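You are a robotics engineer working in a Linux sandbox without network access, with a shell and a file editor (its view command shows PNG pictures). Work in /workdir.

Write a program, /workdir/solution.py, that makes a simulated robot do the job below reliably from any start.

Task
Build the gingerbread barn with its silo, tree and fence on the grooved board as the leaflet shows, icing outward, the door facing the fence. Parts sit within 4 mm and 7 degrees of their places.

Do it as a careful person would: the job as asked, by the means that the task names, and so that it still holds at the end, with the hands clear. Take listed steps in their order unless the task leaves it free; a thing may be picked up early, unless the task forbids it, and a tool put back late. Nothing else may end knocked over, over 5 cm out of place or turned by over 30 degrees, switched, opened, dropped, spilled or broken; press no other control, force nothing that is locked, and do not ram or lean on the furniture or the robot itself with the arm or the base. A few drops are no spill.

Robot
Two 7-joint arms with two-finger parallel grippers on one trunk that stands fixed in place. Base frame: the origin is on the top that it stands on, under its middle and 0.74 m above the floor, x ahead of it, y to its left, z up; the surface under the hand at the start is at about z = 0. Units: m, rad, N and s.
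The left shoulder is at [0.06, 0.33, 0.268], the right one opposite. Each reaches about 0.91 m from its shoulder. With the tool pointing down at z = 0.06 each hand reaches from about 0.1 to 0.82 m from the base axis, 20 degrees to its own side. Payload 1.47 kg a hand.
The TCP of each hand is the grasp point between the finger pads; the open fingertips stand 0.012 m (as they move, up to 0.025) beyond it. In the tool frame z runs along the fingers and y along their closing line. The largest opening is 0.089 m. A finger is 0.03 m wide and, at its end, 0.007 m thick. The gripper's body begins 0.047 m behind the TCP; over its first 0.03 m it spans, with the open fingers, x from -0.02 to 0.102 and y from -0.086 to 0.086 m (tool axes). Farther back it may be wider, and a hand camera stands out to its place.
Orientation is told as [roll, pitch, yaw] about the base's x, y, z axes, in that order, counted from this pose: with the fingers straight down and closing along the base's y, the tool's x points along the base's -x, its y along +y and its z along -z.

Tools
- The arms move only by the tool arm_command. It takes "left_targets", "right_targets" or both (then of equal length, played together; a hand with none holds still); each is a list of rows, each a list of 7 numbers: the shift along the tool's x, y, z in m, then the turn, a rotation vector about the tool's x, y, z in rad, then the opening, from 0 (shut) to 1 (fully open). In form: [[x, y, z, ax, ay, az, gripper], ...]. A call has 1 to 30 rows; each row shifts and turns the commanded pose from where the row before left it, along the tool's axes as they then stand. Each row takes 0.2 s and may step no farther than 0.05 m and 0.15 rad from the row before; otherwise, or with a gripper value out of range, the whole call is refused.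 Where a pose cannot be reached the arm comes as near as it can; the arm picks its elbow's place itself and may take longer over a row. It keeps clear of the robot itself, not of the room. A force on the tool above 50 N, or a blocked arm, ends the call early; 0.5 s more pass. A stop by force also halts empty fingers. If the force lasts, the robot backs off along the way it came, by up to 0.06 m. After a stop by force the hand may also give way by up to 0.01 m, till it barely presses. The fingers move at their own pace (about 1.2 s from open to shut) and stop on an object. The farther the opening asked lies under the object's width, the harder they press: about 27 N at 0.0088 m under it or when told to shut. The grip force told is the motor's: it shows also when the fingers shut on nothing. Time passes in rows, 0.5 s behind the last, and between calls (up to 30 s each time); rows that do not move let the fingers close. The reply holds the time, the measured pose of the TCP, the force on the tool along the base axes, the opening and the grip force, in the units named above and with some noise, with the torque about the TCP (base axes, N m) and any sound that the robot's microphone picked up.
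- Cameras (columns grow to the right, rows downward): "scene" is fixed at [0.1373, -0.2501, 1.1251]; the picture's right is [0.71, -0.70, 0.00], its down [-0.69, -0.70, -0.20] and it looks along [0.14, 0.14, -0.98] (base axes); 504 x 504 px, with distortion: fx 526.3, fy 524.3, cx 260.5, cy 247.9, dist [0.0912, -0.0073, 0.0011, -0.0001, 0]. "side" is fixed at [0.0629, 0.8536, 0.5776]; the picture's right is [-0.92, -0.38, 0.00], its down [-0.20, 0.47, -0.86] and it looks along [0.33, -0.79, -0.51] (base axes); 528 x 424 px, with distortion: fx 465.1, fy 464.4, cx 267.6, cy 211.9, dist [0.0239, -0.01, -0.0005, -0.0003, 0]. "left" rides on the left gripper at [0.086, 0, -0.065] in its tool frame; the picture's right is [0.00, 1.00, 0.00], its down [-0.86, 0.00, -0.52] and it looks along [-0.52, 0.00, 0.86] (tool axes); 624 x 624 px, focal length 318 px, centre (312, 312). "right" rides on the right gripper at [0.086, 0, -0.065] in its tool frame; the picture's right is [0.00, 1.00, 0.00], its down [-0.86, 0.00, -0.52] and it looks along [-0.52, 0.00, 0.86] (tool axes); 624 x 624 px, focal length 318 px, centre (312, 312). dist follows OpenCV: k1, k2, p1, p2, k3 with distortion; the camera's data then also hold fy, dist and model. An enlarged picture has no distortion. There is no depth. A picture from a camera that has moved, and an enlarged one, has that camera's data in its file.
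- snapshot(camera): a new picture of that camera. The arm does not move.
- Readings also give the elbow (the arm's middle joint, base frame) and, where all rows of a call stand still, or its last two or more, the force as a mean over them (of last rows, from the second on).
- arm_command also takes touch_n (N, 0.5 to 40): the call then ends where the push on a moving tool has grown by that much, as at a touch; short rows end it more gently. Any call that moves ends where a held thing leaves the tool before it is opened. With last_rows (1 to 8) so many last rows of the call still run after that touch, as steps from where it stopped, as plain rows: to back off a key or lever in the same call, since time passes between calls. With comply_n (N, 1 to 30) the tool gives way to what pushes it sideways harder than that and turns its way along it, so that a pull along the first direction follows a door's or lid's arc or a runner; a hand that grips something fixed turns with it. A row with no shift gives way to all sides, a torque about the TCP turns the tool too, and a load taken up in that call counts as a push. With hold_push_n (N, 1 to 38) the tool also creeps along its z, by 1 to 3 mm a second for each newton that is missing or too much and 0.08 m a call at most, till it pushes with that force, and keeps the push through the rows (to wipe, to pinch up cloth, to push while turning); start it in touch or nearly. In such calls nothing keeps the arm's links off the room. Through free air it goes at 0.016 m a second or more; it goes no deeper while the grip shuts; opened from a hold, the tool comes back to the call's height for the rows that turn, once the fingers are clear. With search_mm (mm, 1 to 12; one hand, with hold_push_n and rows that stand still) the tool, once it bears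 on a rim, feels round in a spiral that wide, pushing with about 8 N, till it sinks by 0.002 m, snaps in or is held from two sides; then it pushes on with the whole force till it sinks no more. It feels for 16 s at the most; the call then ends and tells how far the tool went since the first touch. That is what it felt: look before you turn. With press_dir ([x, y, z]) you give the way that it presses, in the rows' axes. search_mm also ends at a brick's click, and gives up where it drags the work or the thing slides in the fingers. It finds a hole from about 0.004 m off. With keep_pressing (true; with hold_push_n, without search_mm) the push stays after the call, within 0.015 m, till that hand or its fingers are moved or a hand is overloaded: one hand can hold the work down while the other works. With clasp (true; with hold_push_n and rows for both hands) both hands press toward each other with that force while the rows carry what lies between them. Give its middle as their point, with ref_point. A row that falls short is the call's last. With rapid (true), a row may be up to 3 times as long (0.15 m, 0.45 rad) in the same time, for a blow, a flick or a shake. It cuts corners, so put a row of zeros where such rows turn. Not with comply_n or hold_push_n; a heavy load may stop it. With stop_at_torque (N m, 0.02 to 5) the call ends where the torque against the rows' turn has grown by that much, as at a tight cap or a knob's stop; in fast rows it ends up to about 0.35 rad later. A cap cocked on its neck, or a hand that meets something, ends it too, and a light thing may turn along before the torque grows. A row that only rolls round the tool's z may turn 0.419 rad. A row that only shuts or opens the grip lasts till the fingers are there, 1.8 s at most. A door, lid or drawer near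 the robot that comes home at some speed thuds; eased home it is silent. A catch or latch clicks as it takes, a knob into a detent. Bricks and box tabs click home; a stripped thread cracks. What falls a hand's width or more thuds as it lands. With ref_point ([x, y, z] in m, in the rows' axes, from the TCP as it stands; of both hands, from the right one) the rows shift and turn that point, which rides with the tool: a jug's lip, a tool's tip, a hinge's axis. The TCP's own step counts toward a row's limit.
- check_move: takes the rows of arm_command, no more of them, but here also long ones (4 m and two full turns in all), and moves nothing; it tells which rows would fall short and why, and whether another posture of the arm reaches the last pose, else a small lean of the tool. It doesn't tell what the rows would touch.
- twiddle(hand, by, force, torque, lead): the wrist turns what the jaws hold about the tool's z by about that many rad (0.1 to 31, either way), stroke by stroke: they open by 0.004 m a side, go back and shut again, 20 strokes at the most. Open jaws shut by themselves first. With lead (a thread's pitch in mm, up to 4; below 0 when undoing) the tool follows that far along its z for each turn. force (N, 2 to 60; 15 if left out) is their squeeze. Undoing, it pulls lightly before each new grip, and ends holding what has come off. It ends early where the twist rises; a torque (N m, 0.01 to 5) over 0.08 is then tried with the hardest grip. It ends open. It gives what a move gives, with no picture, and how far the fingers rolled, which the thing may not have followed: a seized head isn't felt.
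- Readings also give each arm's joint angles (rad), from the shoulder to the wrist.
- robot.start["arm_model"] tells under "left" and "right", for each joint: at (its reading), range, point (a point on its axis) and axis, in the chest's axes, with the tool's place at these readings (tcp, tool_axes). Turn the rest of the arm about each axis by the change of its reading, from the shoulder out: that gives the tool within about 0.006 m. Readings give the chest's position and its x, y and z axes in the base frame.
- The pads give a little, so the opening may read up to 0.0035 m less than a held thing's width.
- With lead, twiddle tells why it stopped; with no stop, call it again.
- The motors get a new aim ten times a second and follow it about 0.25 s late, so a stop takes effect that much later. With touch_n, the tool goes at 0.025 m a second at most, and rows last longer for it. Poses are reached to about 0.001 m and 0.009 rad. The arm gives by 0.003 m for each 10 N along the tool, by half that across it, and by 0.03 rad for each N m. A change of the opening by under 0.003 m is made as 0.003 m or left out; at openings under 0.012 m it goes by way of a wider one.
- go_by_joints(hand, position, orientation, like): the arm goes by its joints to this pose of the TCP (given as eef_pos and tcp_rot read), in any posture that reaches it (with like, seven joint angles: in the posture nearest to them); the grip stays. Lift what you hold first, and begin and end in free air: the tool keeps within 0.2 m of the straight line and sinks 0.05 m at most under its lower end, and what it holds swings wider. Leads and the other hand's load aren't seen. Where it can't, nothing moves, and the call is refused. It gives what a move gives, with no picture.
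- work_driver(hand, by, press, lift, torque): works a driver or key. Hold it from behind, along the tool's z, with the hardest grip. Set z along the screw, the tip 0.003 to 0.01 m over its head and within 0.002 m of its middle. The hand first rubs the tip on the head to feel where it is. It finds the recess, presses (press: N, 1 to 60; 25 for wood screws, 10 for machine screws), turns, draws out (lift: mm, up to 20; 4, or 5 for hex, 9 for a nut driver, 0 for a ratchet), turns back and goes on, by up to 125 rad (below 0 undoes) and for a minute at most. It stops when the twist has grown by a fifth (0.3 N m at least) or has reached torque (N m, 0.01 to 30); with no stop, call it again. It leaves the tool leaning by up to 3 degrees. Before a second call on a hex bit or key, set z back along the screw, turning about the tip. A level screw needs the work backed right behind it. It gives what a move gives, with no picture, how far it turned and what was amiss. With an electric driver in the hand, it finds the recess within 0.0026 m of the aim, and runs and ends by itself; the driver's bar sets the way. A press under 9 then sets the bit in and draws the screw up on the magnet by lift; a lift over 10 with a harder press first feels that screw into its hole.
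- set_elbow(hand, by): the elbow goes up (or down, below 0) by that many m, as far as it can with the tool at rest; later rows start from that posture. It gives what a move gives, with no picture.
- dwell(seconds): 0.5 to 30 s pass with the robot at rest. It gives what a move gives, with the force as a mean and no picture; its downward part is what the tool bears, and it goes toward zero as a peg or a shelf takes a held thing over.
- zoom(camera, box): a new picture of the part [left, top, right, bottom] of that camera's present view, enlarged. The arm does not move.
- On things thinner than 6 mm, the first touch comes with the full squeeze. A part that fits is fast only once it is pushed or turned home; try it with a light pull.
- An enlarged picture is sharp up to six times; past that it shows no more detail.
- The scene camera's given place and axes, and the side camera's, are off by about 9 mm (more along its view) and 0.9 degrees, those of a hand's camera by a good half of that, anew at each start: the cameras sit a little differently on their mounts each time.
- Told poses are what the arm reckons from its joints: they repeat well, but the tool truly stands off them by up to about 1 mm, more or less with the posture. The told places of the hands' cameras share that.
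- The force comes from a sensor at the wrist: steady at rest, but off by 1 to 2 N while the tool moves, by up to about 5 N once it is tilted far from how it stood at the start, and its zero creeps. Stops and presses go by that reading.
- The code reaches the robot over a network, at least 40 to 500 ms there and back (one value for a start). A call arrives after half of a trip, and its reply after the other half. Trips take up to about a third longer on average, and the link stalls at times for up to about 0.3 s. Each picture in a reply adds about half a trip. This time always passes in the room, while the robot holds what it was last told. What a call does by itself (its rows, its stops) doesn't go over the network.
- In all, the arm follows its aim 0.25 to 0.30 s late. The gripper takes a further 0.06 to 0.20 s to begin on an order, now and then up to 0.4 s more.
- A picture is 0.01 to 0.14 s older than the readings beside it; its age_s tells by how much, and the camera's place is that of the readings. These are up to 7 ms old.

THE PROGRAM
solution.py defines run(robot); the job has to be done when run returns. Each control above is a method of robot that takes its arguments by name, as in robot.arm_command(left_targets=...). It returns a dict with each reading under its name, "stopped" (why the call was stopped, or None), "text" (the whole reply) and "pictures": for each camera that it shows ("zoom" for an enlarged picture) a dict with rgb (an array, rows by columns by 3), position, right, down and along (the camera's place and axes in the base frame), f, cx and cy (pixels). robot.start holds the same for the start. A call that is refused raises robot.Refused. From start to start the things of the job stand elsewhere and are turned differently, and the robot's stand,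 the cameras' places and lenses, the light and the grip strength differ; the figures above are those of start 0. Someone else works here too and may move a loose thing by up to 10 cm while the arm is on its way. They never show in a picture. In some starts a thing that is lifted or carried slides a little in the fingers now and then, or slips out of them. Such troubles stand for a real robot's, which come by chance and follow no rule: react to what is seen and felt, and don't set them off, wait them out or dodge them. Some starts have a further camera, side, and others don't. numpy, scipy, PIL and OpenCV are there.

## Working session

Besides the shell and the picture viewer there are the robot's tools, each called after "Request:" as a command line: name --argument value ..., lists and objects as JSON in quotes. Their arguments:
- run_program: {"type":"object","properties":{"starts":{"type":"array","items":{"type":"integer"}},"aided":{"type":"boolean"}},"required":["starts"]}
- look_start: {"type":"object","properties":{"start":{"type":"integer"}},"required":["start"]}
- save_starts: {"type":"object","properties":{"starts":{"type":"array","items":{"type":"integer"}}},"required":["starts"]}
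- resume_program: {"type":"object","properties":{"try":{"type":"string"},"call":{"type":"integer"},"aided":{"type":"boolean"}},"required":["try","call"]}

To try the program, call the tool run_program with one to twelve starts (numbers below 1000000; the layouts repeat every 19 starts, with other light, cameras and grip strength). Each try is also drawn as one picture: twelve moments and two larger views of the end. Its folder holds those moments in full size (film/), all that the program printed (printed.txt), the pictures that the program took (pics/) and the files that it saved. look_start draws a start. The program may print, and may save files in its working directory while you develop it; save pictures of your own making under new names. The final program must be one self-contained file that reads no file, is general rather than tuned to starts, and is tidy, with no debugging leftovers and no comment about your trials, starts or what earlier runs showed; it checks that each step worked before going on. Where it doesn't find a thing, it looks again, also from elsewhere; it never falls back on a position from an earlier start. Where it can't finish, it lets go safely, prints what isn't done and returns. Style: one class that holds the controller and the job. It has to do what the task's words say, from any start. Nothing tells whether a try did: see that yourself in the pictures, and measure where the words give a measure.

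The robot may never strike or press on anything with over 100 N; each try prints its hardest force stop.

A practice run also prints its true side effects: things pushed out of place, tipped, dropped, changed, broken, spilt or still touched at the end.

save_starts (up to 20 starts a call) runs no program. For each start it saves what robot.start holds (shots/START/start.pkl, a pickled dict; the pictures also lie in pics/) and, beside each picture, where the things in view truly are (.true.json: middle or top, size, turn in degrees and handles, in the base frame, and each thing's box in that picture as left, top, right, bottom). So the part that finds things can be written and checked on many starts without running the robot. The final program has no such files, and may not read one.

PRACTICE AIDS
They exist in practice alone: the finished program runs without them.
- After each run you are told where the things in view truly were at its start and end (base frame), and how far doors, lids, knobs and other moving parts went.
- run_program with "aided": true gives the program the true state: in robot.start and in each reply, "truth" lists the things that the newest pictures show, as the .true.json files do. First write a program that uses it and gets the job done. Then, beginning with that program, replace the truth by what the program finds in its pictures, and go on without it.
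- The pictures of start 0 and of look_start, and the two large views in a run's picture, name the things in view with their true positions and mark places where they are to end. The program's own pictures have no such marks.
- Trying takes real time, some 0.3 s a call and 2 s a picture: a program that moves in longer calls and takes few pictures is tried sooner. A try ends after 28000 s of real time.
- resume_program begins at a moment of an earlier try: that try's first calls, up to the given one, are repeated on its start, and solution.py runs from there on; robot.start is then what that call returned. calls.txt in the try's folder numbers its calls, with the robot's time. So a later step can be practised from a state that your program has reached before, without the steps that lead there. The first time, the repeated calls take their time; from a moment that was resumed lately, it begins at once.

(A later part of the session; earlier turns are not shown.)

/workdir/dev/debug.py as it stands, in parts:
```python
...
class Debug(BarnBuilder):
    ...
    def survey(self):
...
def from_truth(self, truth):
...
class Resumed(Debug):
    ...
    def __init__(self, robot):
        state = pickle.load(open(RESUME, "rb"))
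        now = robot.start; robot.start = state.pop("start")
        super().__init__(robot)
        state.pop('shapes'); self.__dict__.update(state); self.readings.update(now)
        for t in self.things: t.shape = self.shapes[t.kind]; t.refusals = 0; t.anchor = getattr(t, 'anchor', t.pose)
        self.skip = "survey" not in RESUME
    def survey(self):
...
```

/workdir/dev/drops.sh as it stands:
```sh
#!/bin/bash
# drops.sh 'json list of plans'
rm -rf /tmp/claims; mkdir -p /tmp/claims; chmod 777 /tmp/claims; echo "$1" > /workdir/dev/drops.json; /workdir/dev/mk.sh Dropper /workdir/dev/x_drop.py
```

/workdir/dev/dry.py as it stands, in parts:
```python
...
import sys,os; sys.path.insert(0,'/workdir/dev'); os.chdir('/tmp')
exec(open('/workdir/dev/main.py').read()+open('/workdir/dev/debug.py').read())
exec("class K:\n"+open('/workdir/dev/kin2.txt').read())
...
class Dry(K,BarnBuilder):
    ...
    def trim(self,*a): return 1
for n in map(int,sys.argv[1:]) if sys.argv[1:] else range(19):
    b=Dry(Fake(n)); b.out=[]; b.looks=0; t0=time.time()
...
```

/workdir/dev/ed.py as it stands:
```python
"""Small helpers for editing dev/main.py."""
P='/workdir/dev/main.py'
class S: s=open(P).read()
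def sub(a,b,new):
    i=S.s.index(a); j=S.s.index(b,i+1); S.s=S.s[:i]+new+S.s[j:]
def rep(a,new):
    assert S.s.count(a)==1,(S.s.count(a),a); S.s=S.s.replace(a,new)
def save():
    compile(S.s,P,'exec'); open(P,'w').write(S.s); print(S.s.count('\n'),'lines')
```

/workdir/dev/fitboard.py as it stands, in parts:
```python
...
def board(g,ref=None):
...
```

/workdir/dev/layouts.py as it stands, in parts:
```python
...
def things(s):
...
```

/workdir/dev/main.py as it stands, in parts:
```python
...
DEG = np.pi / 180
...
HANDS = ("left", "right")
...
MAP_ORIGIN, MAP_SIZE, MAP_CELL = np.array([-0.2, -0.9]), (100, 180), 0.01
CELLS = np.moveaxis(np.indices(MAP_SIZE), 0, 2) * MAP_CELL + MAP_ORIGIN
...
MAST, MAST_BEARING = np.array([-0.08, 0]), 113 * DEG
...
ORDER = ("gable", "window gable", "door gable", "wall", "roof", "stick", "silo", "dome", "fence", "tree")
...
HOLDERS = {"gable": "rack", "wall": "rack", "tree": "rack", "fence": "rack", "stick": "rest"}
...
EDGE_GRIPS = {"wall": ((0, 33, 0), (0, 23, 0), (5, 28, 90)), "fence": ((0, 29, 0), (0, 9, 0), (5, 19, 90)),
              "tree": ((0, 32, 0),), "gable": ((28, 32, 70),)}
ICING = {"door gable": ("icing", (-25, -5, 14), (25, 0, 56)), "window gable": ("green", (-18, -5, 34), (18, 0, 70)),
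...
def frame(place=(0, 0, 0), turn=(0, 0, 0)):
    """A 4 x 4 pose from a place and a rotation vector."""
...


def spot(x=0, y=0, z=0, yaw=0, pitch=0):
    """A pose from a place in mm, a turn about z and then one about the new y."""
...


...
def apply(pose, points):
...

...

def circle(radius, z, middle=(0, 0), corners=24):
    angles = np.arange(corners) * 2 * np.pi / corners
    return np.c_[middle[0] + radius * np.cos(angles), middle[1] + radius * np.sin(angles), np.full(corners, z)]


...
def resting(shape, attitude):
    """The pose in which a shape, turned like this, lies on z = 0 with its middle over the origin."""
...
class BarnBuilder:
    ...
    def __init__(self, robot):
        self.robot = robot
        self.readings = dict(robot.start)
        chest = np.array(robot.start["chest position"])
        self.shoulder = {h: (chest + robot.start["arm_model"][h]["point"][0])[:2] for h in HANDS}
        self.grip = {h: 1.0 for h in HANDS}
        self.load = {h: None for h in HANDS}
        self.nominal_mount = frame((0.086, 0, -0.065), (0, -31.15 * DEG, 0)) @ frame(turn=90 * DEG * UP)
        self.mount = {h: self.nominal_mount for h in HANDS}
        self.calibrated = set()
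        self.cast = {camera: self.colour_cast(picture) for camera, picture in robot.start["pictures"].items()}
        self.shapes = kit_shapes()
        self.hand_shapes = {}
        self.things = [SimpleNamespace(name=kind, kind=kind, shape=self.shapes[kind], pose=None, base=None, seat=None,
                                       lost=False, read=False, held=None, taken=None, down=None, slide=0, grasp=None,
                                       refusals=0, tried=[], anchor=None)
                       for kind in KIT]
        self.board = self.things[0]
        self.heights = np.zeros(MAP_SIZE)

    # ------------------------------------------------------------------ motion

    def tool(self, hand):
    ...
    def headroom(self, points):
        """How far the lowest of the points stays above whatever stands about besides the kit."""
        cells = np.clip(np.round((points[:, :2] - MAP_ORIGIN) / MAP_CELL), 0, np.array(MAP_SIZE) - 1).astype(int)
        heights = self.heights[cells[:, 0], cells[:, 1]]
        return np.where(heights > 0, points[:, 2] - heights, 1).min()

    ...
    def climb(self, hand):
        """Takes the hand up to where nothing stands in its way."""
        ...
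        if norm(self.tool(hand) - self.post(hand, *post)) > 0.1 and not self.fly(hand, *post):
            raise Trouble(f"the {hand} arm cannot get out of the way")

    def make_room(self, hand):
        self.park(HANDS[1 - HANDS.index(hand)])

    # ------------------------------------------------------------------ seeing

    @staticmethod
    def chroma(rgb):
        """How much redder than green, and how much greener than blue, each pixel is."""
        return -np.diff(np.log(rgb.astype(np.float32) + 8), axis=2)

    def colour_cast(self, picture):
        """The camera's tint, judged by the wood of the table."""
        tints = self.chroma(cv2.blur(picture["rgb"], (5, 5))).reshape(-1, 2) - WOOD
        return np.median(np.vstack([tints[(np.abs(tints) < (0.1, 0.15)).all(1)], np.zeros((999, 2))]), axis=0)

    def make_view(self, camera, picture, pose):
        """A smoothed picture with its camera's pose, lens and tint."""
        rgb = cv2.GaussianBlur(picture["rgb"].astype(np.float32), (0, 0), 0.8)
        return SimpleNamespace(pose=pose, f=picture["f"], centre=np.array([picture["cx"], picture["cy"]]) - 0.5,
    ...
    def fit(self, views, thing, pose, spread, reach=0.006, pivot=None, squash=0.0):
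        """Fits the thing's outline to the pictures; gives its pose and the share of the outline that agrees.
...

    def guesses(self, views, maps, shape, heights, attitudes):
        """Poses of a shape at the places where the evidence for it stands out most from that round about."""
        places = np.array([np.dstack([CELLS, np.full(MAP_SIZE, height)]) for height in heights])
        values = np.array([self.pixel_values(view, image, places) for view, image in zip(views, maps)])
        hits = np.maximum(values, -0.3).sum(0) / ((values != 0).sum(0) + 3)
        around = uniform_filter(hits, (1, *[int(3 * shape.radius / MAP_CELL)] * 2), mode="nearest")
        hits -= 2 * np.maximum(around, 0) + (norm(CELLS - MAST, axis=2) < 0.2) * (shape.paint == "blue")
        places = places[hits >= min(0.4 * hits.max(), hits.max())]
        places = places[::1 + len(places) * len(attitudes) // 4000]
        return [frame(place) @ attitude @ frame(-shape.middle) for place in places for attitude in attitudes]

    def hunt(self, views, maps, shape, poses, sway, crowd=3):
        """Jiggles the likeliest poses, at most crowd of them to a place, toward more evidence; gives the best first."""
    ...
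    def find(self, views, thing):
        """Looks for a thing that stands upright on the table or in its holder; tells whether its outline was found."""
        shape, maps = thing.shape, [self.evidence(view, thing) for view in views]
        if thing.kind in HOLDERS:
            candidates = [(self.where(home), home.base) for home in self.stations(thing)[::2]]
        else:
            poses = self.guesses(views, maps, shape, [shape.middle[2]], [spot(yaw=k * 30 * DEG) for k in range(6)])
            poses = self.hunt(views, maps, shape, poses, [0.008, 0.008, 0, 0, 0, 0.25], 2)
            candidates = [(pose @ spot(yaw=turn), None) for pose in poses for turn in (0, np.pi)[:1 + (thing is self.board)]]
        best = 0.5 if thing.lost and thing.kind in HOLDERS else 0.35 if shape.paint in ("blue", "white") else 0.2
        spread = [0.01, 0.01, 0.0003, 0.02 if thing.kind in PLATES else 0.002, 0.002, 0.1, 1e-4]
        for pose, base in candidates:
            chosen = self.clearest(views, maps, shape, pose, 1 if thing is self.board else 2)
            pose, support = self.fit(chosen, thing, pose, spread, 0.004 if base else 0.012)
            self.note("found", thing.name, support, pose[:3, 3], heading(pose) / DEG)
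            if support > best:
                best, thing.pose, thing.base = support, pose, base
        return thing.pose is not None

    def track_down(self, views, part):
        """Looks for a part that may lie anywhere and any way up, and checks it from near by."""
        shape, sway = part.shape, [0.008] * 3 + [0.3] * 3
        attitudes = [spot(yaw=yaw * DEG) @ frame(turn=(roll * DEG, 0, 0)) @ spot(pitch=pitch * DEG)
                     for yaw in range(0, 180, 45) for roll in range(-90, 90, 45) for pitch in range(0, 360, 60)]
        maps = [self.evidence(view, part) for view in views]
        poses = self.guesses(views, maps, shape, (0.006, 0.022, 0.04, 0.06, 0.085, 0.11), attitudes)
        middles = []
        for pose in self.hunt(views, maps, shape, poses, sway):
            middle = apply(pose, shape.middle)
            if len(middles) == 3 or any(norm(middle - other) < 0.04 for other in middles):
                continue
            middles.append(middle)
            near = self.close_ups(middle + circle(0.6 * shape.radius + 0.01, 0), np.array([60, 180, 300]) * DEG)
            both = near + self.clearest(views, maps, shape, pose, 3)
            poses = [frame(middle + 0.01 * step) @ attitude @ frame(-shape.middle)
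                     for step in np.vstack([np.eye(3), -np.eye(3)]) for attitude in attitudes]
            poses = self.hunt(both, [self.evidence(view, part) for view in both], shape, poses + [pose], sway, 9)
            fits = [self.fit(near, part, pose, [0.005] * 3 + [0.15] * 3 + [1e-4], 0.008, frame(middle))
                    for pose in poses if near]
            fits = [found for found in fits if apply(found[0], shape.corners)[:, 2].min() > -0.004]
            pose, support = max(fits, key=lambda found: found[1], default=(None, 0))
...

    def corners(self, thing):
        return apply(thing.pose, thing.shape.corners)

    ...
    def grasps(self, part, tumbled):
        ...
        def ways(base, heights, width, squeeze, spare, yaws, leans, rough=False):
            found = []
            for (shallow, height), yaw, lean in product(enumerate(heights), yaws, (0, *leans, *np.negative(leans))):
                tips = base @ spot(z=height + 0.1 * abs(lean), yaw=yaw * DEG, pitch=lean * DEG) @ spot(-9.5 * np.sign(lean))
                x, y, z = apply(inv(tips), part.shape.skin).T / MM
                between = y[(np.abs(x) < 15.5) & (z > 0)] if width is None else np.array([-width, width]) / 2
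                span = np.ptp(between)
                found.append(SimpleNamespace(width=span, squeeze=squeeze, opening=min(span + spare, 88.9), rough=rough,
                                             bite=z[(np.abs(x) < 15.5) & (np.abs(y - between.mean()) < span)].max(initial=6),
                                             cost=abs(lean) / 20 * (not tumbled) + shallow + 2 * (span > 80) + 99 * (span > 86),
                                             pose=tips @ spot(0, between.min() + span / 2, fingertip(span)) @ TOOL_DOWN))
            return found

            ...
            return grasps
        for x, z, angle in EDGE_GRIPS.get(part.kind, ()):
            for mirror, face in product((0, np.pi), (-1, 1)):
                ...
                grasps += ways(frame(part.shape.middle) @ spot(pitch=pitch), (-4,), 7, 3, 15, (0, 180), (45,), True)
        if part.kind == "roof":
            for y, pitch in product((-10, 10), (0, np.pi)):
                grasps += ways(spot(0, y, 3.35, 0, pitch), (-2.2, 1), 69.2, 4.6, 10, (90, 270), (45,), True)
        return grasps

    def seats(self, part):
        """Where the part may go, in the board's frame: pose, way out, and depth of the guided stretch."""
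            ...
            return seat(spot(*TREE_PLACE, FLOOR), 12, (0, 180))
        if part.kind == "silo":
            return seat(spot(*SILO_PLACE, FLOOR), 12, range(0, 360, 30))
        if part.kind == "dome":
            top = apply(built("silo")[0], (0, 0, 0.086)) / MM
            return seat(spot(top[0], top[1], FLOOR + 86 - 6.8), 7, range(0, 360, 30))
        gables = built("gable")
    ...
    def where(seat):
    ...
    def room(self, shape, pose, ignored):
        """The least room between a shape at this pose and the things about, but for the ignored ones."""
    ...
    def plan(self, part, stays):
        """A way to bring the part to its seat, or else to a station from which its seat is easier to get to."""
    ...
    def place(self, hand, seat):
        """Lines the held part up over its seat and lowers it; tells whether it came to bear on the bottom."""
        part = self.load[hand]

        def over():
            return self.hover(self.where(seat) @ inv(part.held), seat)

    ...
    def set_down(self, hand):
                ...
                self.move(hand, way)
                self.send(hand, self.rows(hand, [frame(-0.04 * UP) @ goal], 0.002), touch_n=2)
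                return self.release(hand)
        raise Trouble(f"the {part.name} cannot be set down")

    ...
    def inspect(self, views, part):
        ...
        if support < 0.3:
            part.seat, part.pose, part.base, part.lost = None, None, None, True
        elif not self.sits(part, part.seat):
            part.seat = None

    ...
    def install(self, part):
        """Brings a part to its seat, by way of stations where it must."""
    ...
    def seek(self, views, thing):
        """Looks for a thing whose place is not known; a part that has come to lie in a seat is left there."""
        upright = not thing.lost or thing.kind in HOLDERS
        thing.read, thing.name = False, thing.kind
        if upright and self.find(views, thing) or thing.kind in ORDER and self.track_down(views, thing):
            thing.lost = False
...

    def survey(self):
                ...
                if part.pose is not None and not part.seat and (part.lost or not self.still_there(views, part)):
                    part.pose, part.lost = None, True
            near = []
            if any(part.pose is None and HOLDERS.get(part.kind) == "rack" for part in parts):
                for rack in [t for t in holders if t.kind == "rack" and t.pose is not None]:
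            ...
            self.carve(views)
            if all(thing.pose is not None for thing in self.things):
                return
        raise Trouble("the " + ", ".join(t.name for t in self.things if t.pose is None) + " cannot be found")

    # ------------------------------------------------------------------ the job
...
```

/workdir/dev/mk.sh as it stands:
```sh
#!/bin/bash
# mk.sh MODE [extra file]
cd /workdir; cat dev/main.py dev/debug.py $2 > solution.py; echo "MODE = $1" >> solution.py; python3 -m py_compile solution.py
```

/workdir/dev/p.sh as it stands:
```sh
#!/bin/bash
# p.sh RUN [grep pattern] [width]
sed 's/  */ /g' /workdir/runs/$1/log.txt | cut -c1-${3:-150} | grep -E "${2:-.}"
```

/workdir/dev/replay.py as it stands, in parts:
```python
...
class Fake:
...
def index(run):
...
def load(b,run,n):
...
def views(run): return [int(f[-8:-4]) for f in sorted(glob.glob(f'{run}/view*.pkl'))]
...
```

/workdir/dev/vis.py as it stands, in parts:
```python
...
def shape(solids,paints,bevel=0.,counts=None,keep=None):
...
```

View /tmp/m.png

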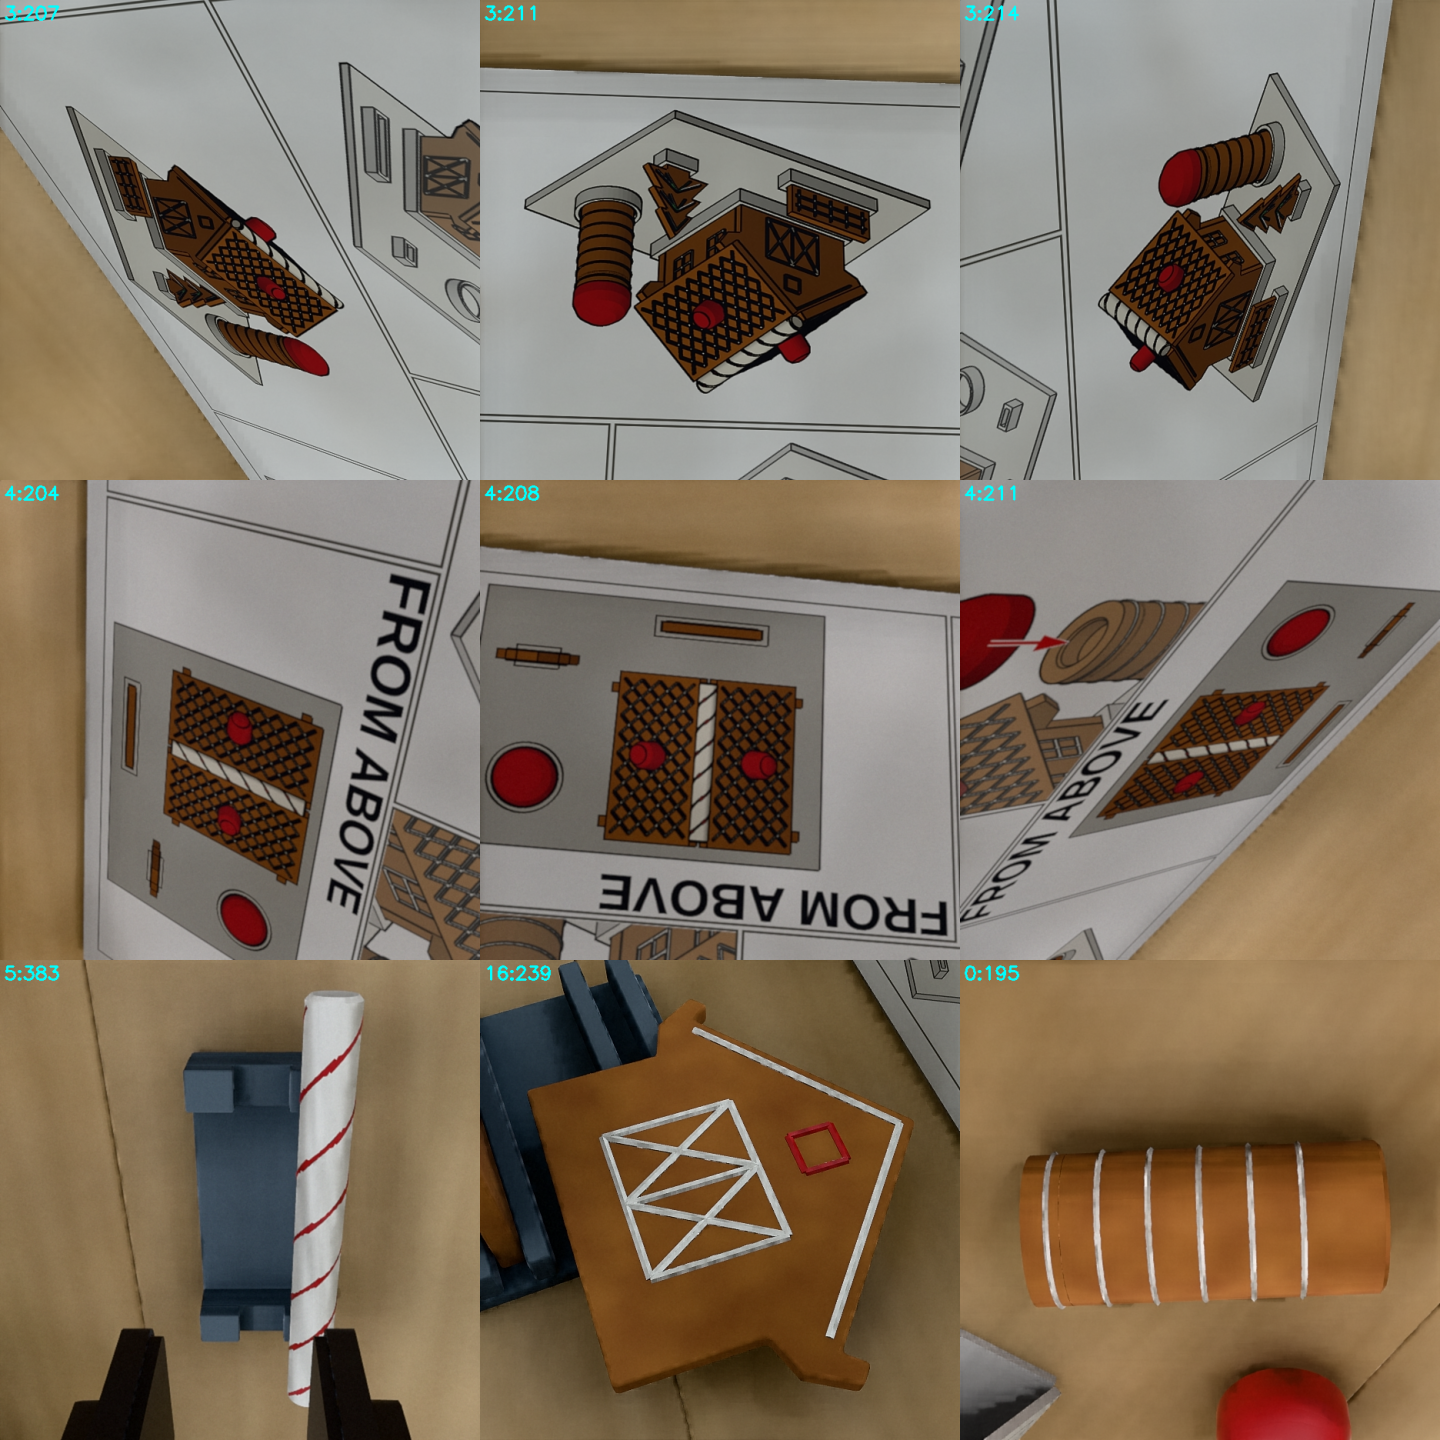

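```bash
cd /workdir
python3 - <<'E'
import sys; sys.path.insert(0,'dev')
from ed import *
rep("refusals=0, tried=[], anchor=None)","refusals=0, tried=[], anchor=None, last=np.array([0.3, 0]))")
rep("        self.heights = np.zeros(MAP_SIZE)\n\n","        self.heights, self.fixtures = np.zeros(MAP_SIZE), norm(CELLS - MAST, axis=2) < 0.13\n\n")
rep('''    def guesses(self, views, maps, shape, heights, attitudes):
        """Poses of a shape at the places where the evidence for it stands out most from that round about."""''','''    def guesses(self, views, maps, shape, heights, attitudes, barred):
        """Poses of a shape in the cells where the evidence for it stands out most, but for the barred ones."""''')
rep('''2 * np.maximum(around, 0) + (norm(CELLS - MAST, axis=2) < 0.2) * (shape.paint == "blue")''','''2 * np.maximum(around, 0) + 2 * barred''')
rep('''            poses = self.guesses(views, maps, shape, [shape.middle[2]], [spot(yaw=k * 30 * DEG) for k in range(6)])
''','''            poses = self.guesses(views, maps, shape, [shape.middle[2]], [spot(yaw=k * 30 * DEG) for k in range(6)],
                                 (norm(CELLS - MAST, axis=2) < 0.2) * (shape.paint == "blue"))
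''')
rep('''best = 0.5 if thing.lost and thing.kind in HOLDERS else 0.35 if''','''best = 0.35 if''')
sub('''        poses = self.guesses(views, maps, shape, (0.006''','''            near = self.close_ups(middle +''','''        barred = self.fixtures
        for radius in (0.08, 0.2, 2):
            poses = self.guesses(views, maps, shape, (0.006, 0.022, 0.04, 0.06, 0.085, 0.11), attitudes,
                                 barred | (norm(CELLS - part.last, axis=2) > radius))
            pose = next(iter(self.hunt(views, maps, shape, poses, sway)), None)
            if pose is None:
                continue
            middle = apply(pose, shape.middle)
            barred = barred | (norm(CELLS - middle[:2], axis=2) < 0.04)
''')
rep('''"""Looks for a part that may lie anywhere and any way up, and checks it from near by."""''','''"""Looks for a part that may lie any way up, first round where it was last, and checks it from near by."""''')
rep('''    def corners(self, thing):''','''    @staticmethod
    def lose(part, pose):
        """Forgets where a part is, but for the place to start looking from."""
        part.pose, part.base, part.seat, part.lost, part.last = None, None, None, True, pose[:2, 3]

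    def corners(self, thing):''')
rep('''        part = self.load[hand]
        part.pose = None
''','''        part = self.load[hand]
        self.lose(part, self.tool(hand))
''')
rep('''goal], 0.002), touch_n=2)
''','''goal], 0.002), touch_n=2)
                self.lose(part, goal)
''')
rep('''            part.seat, part.pose, part.base, part.lost = None, None, None, True
''','''            self.lose(part, part.pose)
''')
rep('''                    part.pose, part.lost = None, True
''','''                    self.lose(part, part.pose)
''')
rep('''        upright = not thing.lost or thing.kind in HOLDERS
''','')
rep("if upright and self.find(views, thing) or","if not thing.lost and self.find(views, thing) or")
rep('''if any(part.pose is None and HOLDERS.get(part.kind) == "rack" for part in parts):''','''if any(part.pose is None and not part.lost and HOLDERS.get(part.kind) == "rack" for part in parts):''')
rep('''            if all(thing.pose is not None for thing in self.things):
                return
''','''            if all(thing.pose is not None for thing in self.things):
                self.fixtures = (self.heights > 0.04) | (norm(CELLS - MAST, axis=2) < 0.13)
                return
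''')
save()
s=open('dev/debug.py').read()
s=s.replace("t.anchor = getattr(t, 'anchor', t.pose)\n","t.anchor = getattr(t, 'anchor', t.pose); t.last = getattr(t, 'last', np.array(self.readings[min(HANDS, key=lambda h: self.readings[h + '_eef_pos'][2]) + '_eef_pos'][:2]))\n        if 'fixtures' not in state: self.fixtures = self.fixtures | (self.heights > 0.04)\n")
open('dev/debug.py','w').write(s)
E
cat > dev/track.py <<'E'
"""Offline: first stage of track_down on a recorded survey. usage: run statecall kind"""
import sys,re; sys.path.insert(0,'/workdir/dev')
from replay import *
class Stop(Exception): pass
class B(BarnBuilder):
    def close_ups(self,points,*a): print('  place',points.mean(0)*1000); return []
    def note(self,*w):
        if w[0]=='hunted': print('  hunted %.2f'%w[1],end='')
def setup(run,call,cls=B):
    n=int(run.split('start')[1]); run='/workdir/runs/'+run; b=cls(Fake(n%19))
    st=pickle.load(open(glob.glob(f'{run}/state{call:04d}*')[0],'rb')); b.cast=st['cast']; vs=[]
    for k in views(run):
        if k>call:
            vs.append(load(b,run,k))
            if vs[-1].hand is None: break
    st.pop('start'); st.pop('shapes'); b.__dict__.update(st)
    if 'fixtures' not in st: b.fixtures=b.fixtures|(b.heights>0.04)
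    seen=b.fit(vs[-1:],b.board,b.board.pose,[0.02,0.02]+[1e-4]*3+[0.03,1e-4],0.025)[0]; vs[-1].pose=b.board.pose@inv(seen)@vs[-1].pose
    return b,vs
if __name__=='__main__':
    for run,call in zip(sys.argv[1::2],map(int,sys.argv[2::2])):
        b,vs=setup(run,call); part=[t for t in b.things if t.lost][0]; part.pose=None
        if not hasattr(part,'last'): part.last=np.array(b.readings[min(HANDS,key=lambda h:b.readings[h+'_eef_pos'][2])+'_eef_pos'][:2])
        print(run,part.name,part.last*1000); b.track_down(vs,part)
E
ls runs/041_start{0,3,4,5,16}/state*survey* | cut -d/ -f2,3 | tr '\n' ' '; (python3 dev/track.py 041_start3 138 041_start4 142 >/tmp/a.txt & python3 dev/track.py 041_start5 327 041_start0 142 041_start16 154 > /tmp/b.txt; wait); cat /tmp/a.txt /tmp/b.txt
```

```text
1540 lines
041_start0/state0142_survey.pkl 041_start0/state0248_survey.pkl 041_start16/state0154_survey.pkl 041_start16/state0246_survey.pkl 041_start3/state0138_survey.pkl 041_start3/state0431_survey.pkl 041_start4/state0142_survey.pkl 041_start4/state0426_survey.pkl 041_start5/state0327_survey.pkl 041_start5/state0383_survey.pkl 041_start3 fence [221.  351.9]
  hunted 0.89  place [221.25 351.27  26.53]
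  hunted 0.44  hunted 0.79  place [221.8  352.03  29.79]
  hunted 0.44  hunted 2.47  place [521.71 106.95  53.85]
  hunted 0.86041_start4 tree [233.8  73.1]
  hunted 0.80  place [234.88  72.23  39.59]
  hunted 0.35  hunted 1.14  place [30.09  5.92 68.23]
  hunted 0.82  hunted 2.30  place [526.55  87.22  58.94]
  hunted 0.61041_start5 stick [376.  484.1]
  hunted 2.03  place [361.55 482.4   28.59]
  hunted 0.89  hunted 2.02  place [361.73 482.71  27.75]
  hunted 0.88  hunted 3.08  place [ 72.2  309.58   6.59]
  hunted 0.91041_start0 silo [ 440.5 -202.6]
  hunted 2.97  place [ 494.53 -170.61   18.74]
  hunted 0.78  hunted 2.98  place [ 494.99 -170.05   20.17]
  hunted 0.77  hunted 2.97  place [ 495.26 -169.83   19.75]
  hunted 0.77041_start16 door gable [402.8 210.8]
  hunted 4.02  place [445.57 203.36  19.13]
  hunted 1.25  hunted 3.70  place [430.19 205.33  15.4 ]
  hunted 1.25  hunted 3.71  place [429.39 205.97  16.2 ]
  hunted 1.25
```

```bash
cd /workdir; for s in 8 10 14; do echo == $s; dev/p.sh 041_start$s . 175 | sed -n '/DROPPED/,$p' | grep "DROPPED\|lies\|plan\|gripped\|in hand\|lowered\|refine [wd]" | uniq -f2 -w12 | cut -c1-120 | head -14; done; ls runs/041_start16/film | head -20
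```

```text
== 8
DROPPED window gable [364.3 -81.3 181.3]
[198 t=398.8] plan window gable left 0 1.324 20
[205 t=408.9] refine window gable 0.9966 [-0.07 0.25 -0.38] [-0.58 -1.82 1.02]
[209 t=416.2] gripped window gable 6.9 5
[214 t=423.7] in hand window gable 0.7126 [ 0. 0.75 -0. ] [-3.57 0. -1.47]
[217 t=431.4] lowered window gable 0 True 10.69 [0. 0. 0.] [ 0.43 -0.19 10.69]
[219 t=432.7] in hand window gable 0.8313 [ 0. 0.61 -0. ] [-2.64 0. -1.51]
[220 t=436.3] lowered window gable 1 True 11.7 [ 1.09 -0.14 -0.01] [-1.05 -0.19 11.7 ]
[222 t=437.6] in hand window gable 0.9875 [0. 0.12 0. ] [-0.54 0. -0.23]
[223 t=441.6] lowered window gable 2 True 9.792 [-1.09 0.14 0.01] [ 1. -0.04 9.79]
[225 t=443.0] in hand window gable 0.675 [0. 0.17 0. ] [-0.79 0. -0.39]
[226 t=446.6] lowered window gable 3 True 11.31 [ 0.43 -1.02 -0.01] [-0.55 0.68 11.31]
[228 t=447.9] in hand window gable 0.9875 [0. 0.13 0. ] [-0.78 0. 0.1 ]
[229 t=452.1] lowered window gable 4 True 10.9 [ 0.66 0.88 -0. ] [-0.26 -1.11 10.9 ]
== 10
DROPPED wall [179.4 160.4 113.9]
[300 t=658.7] plan wall right 8 3.062 20
[307 t=671.3] refine wall 0.9916 [-0.31 -0.32 -0.25] [-0.87 1.49 0.96]
[311 t=679.3] gripped wall 6.8 5
[317 t=691.3] in hand wall 0.9022 [-0. -0.1 -0. ] [-0.8 -0. 2.31]
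[321 t=708.0] lowered wall 0 True 0.2841 [0. 0. 0.] [0.2 0.17 0.28]
[329 t=722.2] plan wall right 0 1.457 20
[336 t=733.2] refine wall 0.983 [-0.11 0.89 0.69] [-0.95 -2.56 4.85]
[340 t=741.2] gripped wall 6.8 4.2
[345 t=749.0] in hand wall 0.9341 [-0. -0.15 -0. ] [ 0.76 -0. 0.82]
[349 t=765.7] lowered wall 0 True 1.011 [0. 0. 0.] [0.57 0.94 1.01]
== 14
DROPPED wall [252.7 42.6 201.5]
[307 t=621.1] lies wall [252.71 54.97 31.89] [ 77.27 5.48 996.99]
[311 t=631.4] plan wall right 0 0.1138 0
[318 t=642.0] refine wall 0.9467 [0.61 0.3 0.64] [ -3.12 -16.78 8.38]
[322 t=649.5] gripped wall 6.8 6.7
[327 t=655.3] in hand wall 0.8111 [ 0. -0.37 -0. ] [ 2.06 -0. 0.52]
[330 t=662.1] lowered wall 0 True 65.75 [0. 0. 0.] [ 0.37 0.27 65.75]
[332 t=663.5] in hand wall 0.8523 [-0. -0.37 -0. ] [ 1.98 -0. 0.73]
[335 t=668.7] lowered wall 1 True 66.15 [-0.29 -1.06 -0. ] [ 1.64 0.59 66.15]
[337 t=670.1] in hand wall 0.8977 [-0. -0.36 -0. ] [ 1.93 -0. 0.75]
[338 t=673.0] lowered wall 2 True 66.35 [0.29 1.06 0. ] [-2.16 -0.15 66.35]
[344 t=678.7] in hand wall 0.8118 [-0. -0.45 -0. ] [ 3.03 -0. 0.44]
[347 t=688.6] lowered wall 0 True 1.437 [-0. 0. 0.] [-0.58 0.18 1.44]
[358 t=709.6] plan wall left 0 0.5278 0
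00_0s.png
01_25s.png
02_58s.png
03_89s.png
04_117s.png
05_152s.png
06_207s.png
07_270s.png
08_342s.png
09_425s.png
10_561s.png
11_662s.png
```

```bash
cd /workdir; python3 - <<'E'
import sys; sys.path.insert(0,'dev')
from ed import *
rep('''def circle(radius''','''def cells(points):
    """Indices into a map of the table for the points."""
    return tuple(np.clip(np.round((points[..., :2] - MAP_ORIGIN) / MAP_CELL), 0, np.array(MAP_SIZE) - 1).astype(int).T)


def circle(radius''')
rep('''        cells = np.clip(np.round((points[:, :2] - MAP_ORIGIN) / MAP_CELL), 0, np.array(MAP_SIZE) - 1).astype(int)
        heights = self.heights[cells[:, 0], cells[:, 1]]
''','''        heights = self.heights[cells(points)]
''')
rep('''            pose = next(iter(self.hunt(views, maps, shape, poses, sway)), None)
''','''            poses = self.hunt(views, maps, shape, poses, sway)
            pose = next((pose for pose in poses if not barred[cells(apply(pose, shape.middle))]), None)
''')
rep('''                tips = base @ spot(z=height + 0.1 * abs(lean), yaw=yaw * DEG, pitch=lean * DEG) @ spot(-9.5 * np.sign(lean))
''','''                rise, corner = (0, 15.5) if rough else (0.1 * abs(lean), 9.5)
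                tips = base @ spot(z=height + rise, yaw=yaw * DEG, pitch=lean * DEG) @ spot(-corner * np.sign(lean))
''')
rep('"gable": ((28, 32, 70),)}','"gable": ((29, 71.2, 133),)}')
rep('''        if part.kind == "roof":
            for y, pitch in''','''        if part.kind == "silo":
            for yaw in np.arange(4) * np.pi / 2:
                grasps += ways(spot(z=45, yaw=yaw, pitch=90 * DEG), (-9,), 38, 4.2, 16, (0, 180), (), True)
        if part.kind == "roof":
            for y, pitch in''')
save()
E
cat > dev/drylie.py <<'E'
"""Dry run for parts that lie flat at random free spots. usage: kinds count"""
import sys
kinds,count=sys.argv[1].split(','),int(sys.argv[2]); sys.argv=sys.argv[:1]
exec(open('/workdir/dev/dry.py').read().split("for n in map(int")[0])
for kind in kinds:
  for k in range(count):
    rng=np.random.default_rng(k); n=int(rng.integers(19))
    b=Dry(Fake(n)); b.out=[]; b.looks=0; t0=time.time(); from_truth(b,things(n))
    for t in b.things: t.read=True
    part=[t for t in b.things if t.name.endswith(kind)][k%2 if kind in('gable','wall','roof') else 0]
    for name in ORDER[:ORDER.index(part.name)]:
        for t in b.things:
            if t.name==name: t.seat=b.seats(t)[0]; t.pose=b.where(t.seat); t.base=b.board
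    home=part.pose[:2,3]
    for _ in range(500):
        att=spot(yaw=rng.uniform(0,7))@frame(turn=(rng.choice([-1,1])*np.pi/2,0,0)) if kind not in('stick','roof') else spot(yaw=rng.uniform(0,7),pitch=np.pi*(kind=='roof'))
        if kind=='silo': att=max([att@spot(yaw=a*DEG) for a in range(360)],key=lambda p:p[2,0])
        p=frame((*(home+rng.normal(size=2)*0.06),0))@resting(part.shape,att)
        if b.room(part.shape,p,(part,))>0.012 and b.headroom(apply(p,part.shape.skin))>0.5: break
    part.pose,part.base=p,None
    try:
        for h in HANDS: b.climb(h)
        b.install(part)
    except Trouble as e: b.out.append('!!'+str(e))
    print(kind,k,n,apply(p,part.shape.middle)[:2],' '.join(o[5:] if o[4:5]==':' else o for o in b.out),f"({time.time()-t0:.0f}s)",flush=True)
E
export OMP_NUM_THREADS=1 OPENBLAS_NUM_THREADS=1; (python3 dev/drylie.py gable,fence,stick 8 >/tmp/a.txt 2>&1 & python3 dev/drylie.py silo,wall,tree 8 >/tmp/b.txt 2>&1; wait); cat /tmp/a.txt /tmp/b.txt | cut -c1-130
```

```text
1549 lines
gable 0 16 [0.2  0.26] l/10.8 r/0.1 (4s)
gable 1 8 [ 0.42 -0.24] r/10.6 l/0.3 (3s)
gable 2 15 [0.51 0.52] l/12.7 l/0.6 (3s)
gable 3 15 [ 0.21 -0.18] r/11.1 l/0.4 (3s)
gable 4 13 [0.4  0.44] l/11.4 l/0.7 (3s)
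gable 5 12 [ 0.43 -0.17] l/11.9 l/0.1 (3s)
gable 6 8 [0.45 0.37] l/10.7 r/0.2 (3s)
gable 7 17 [ 0.24 -0.28] r/14.0 r/4.0 (3s)
fence 0 16 [0.25 0.2 ] r/20.1 l/13.2 l/3.2 (19s)
fence 1 8 [0.22 0.56] l/13.6 l/3.0 (7s)
fence 2 15 [0.23 0.44] l/13.7 r/3.6 (10s)
fence 3 15 [0.22 0.36] l/24.8 r/13.7 r/3.6 (20s)
fence 4 13 [0.08 0.47] l/23.3 r/14.2 l/3.0 (18s)
fence 5 12 [0.24 0.38] l/13.6 l/3.8 (9s)
fence 6 8 [0.08 0.42] l/16.0 l/3.0 (8s)
fence 7 17 [0.17 0.26] l/14.9 l/3.1 (11s)
stick 0 16 [0.3 0.4] l/5.7 (0s)
stick 1 8 [0.47 0.4 ] l/5.2 (0s)
stick 2 15 [0.21 0.61] l/5.2 (0s)
stick 3 15 [0.25 0.75] l/5.3 (0s)
stick 4 13 [0.59 0.51] l/5.4 (0s)
stick 5 12 [0.36 0.62] l/5.3 (0s)
stick 6 8 [0.25 0.56] l/5.3 (0s)
stick 7 17 [0.39 0.4 ] l/5.6 (0s)
silo 0 16 [ 0.19 -0.3 ] !!no hand can take the silo to its place (7s)
silo 1 8 [ 0.53 -0.2 ] r/4.6 (3s)
silo 2 15 [ 0.43 -0.26] r/6.1 (4s)
silo 3 15 [ 0.48 -0.15] r/4.5 (3s)
silo 4 13 [ 0.47 -0.19] l/4.4 (3s)
silo 5 12 [ 0.41 -0.24] r/4.6 (3s)
silo 6 8 [ 0.55 -0.11] l/17.3 (3s)
silo 7 17 [ 0.35 -0.5 ] r/4.6 (3s)
wall 0 16 [0.24 0.25] r8/20.9 r/12.0@40 r/0.2 (14s)
wall 1 8 [ 0.37 -0.24] r/12.4@40 l/0.5 (7s)
wall 2 15 [0.46 0.52] l/13.7@40 !!the left hand finds no way (7s)
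wall 3 15 [ 0.16 -0.18] l/17.8 l/8.7 l/0.3 (13s)
wall 4 13 [0.38 0.53] l/12.1@40 l/0.3 (7s)
wall 5 12 [ 0.34 -0.2 ] l/17.0 l/7.7 l/0.3 (13s)
wall 6 8 [0.13 0.4 ] l/17.3@40 l/0.5 (7s)
wall 7 17 [ 0.18 -0.08] l/21.6@40 l/11.8@40 l/0.2 (14s)
tree 0 16 [ 0.18 -0.21] l16/12.4 !!the left hand finds no way (3s)
tree 1 8 [ 0.32 -0.23] r/11.8 l/2.1 (3s)
tree 2 15 [ 0.14 -0.19] l/20.4 l/11.7 l/1.9 (7s)
tree 3 15 [ 0.05 -0.06] l32/24.8 r2/11.8 l/1.9 (6s)
tree 4 13 [0.02 0.04] !!no hand can take the tree to its place (3s)
tree 5 12 [ 0.17 -0.09] l/12.4 l/2.0 (3s)
tree 6 8 [ 0.11 -0.07] l/11.7 l/2.0 (3s)
tree 7 17 [ 0.16 -0.13] r/12.7 r/2.1 (4s)
```

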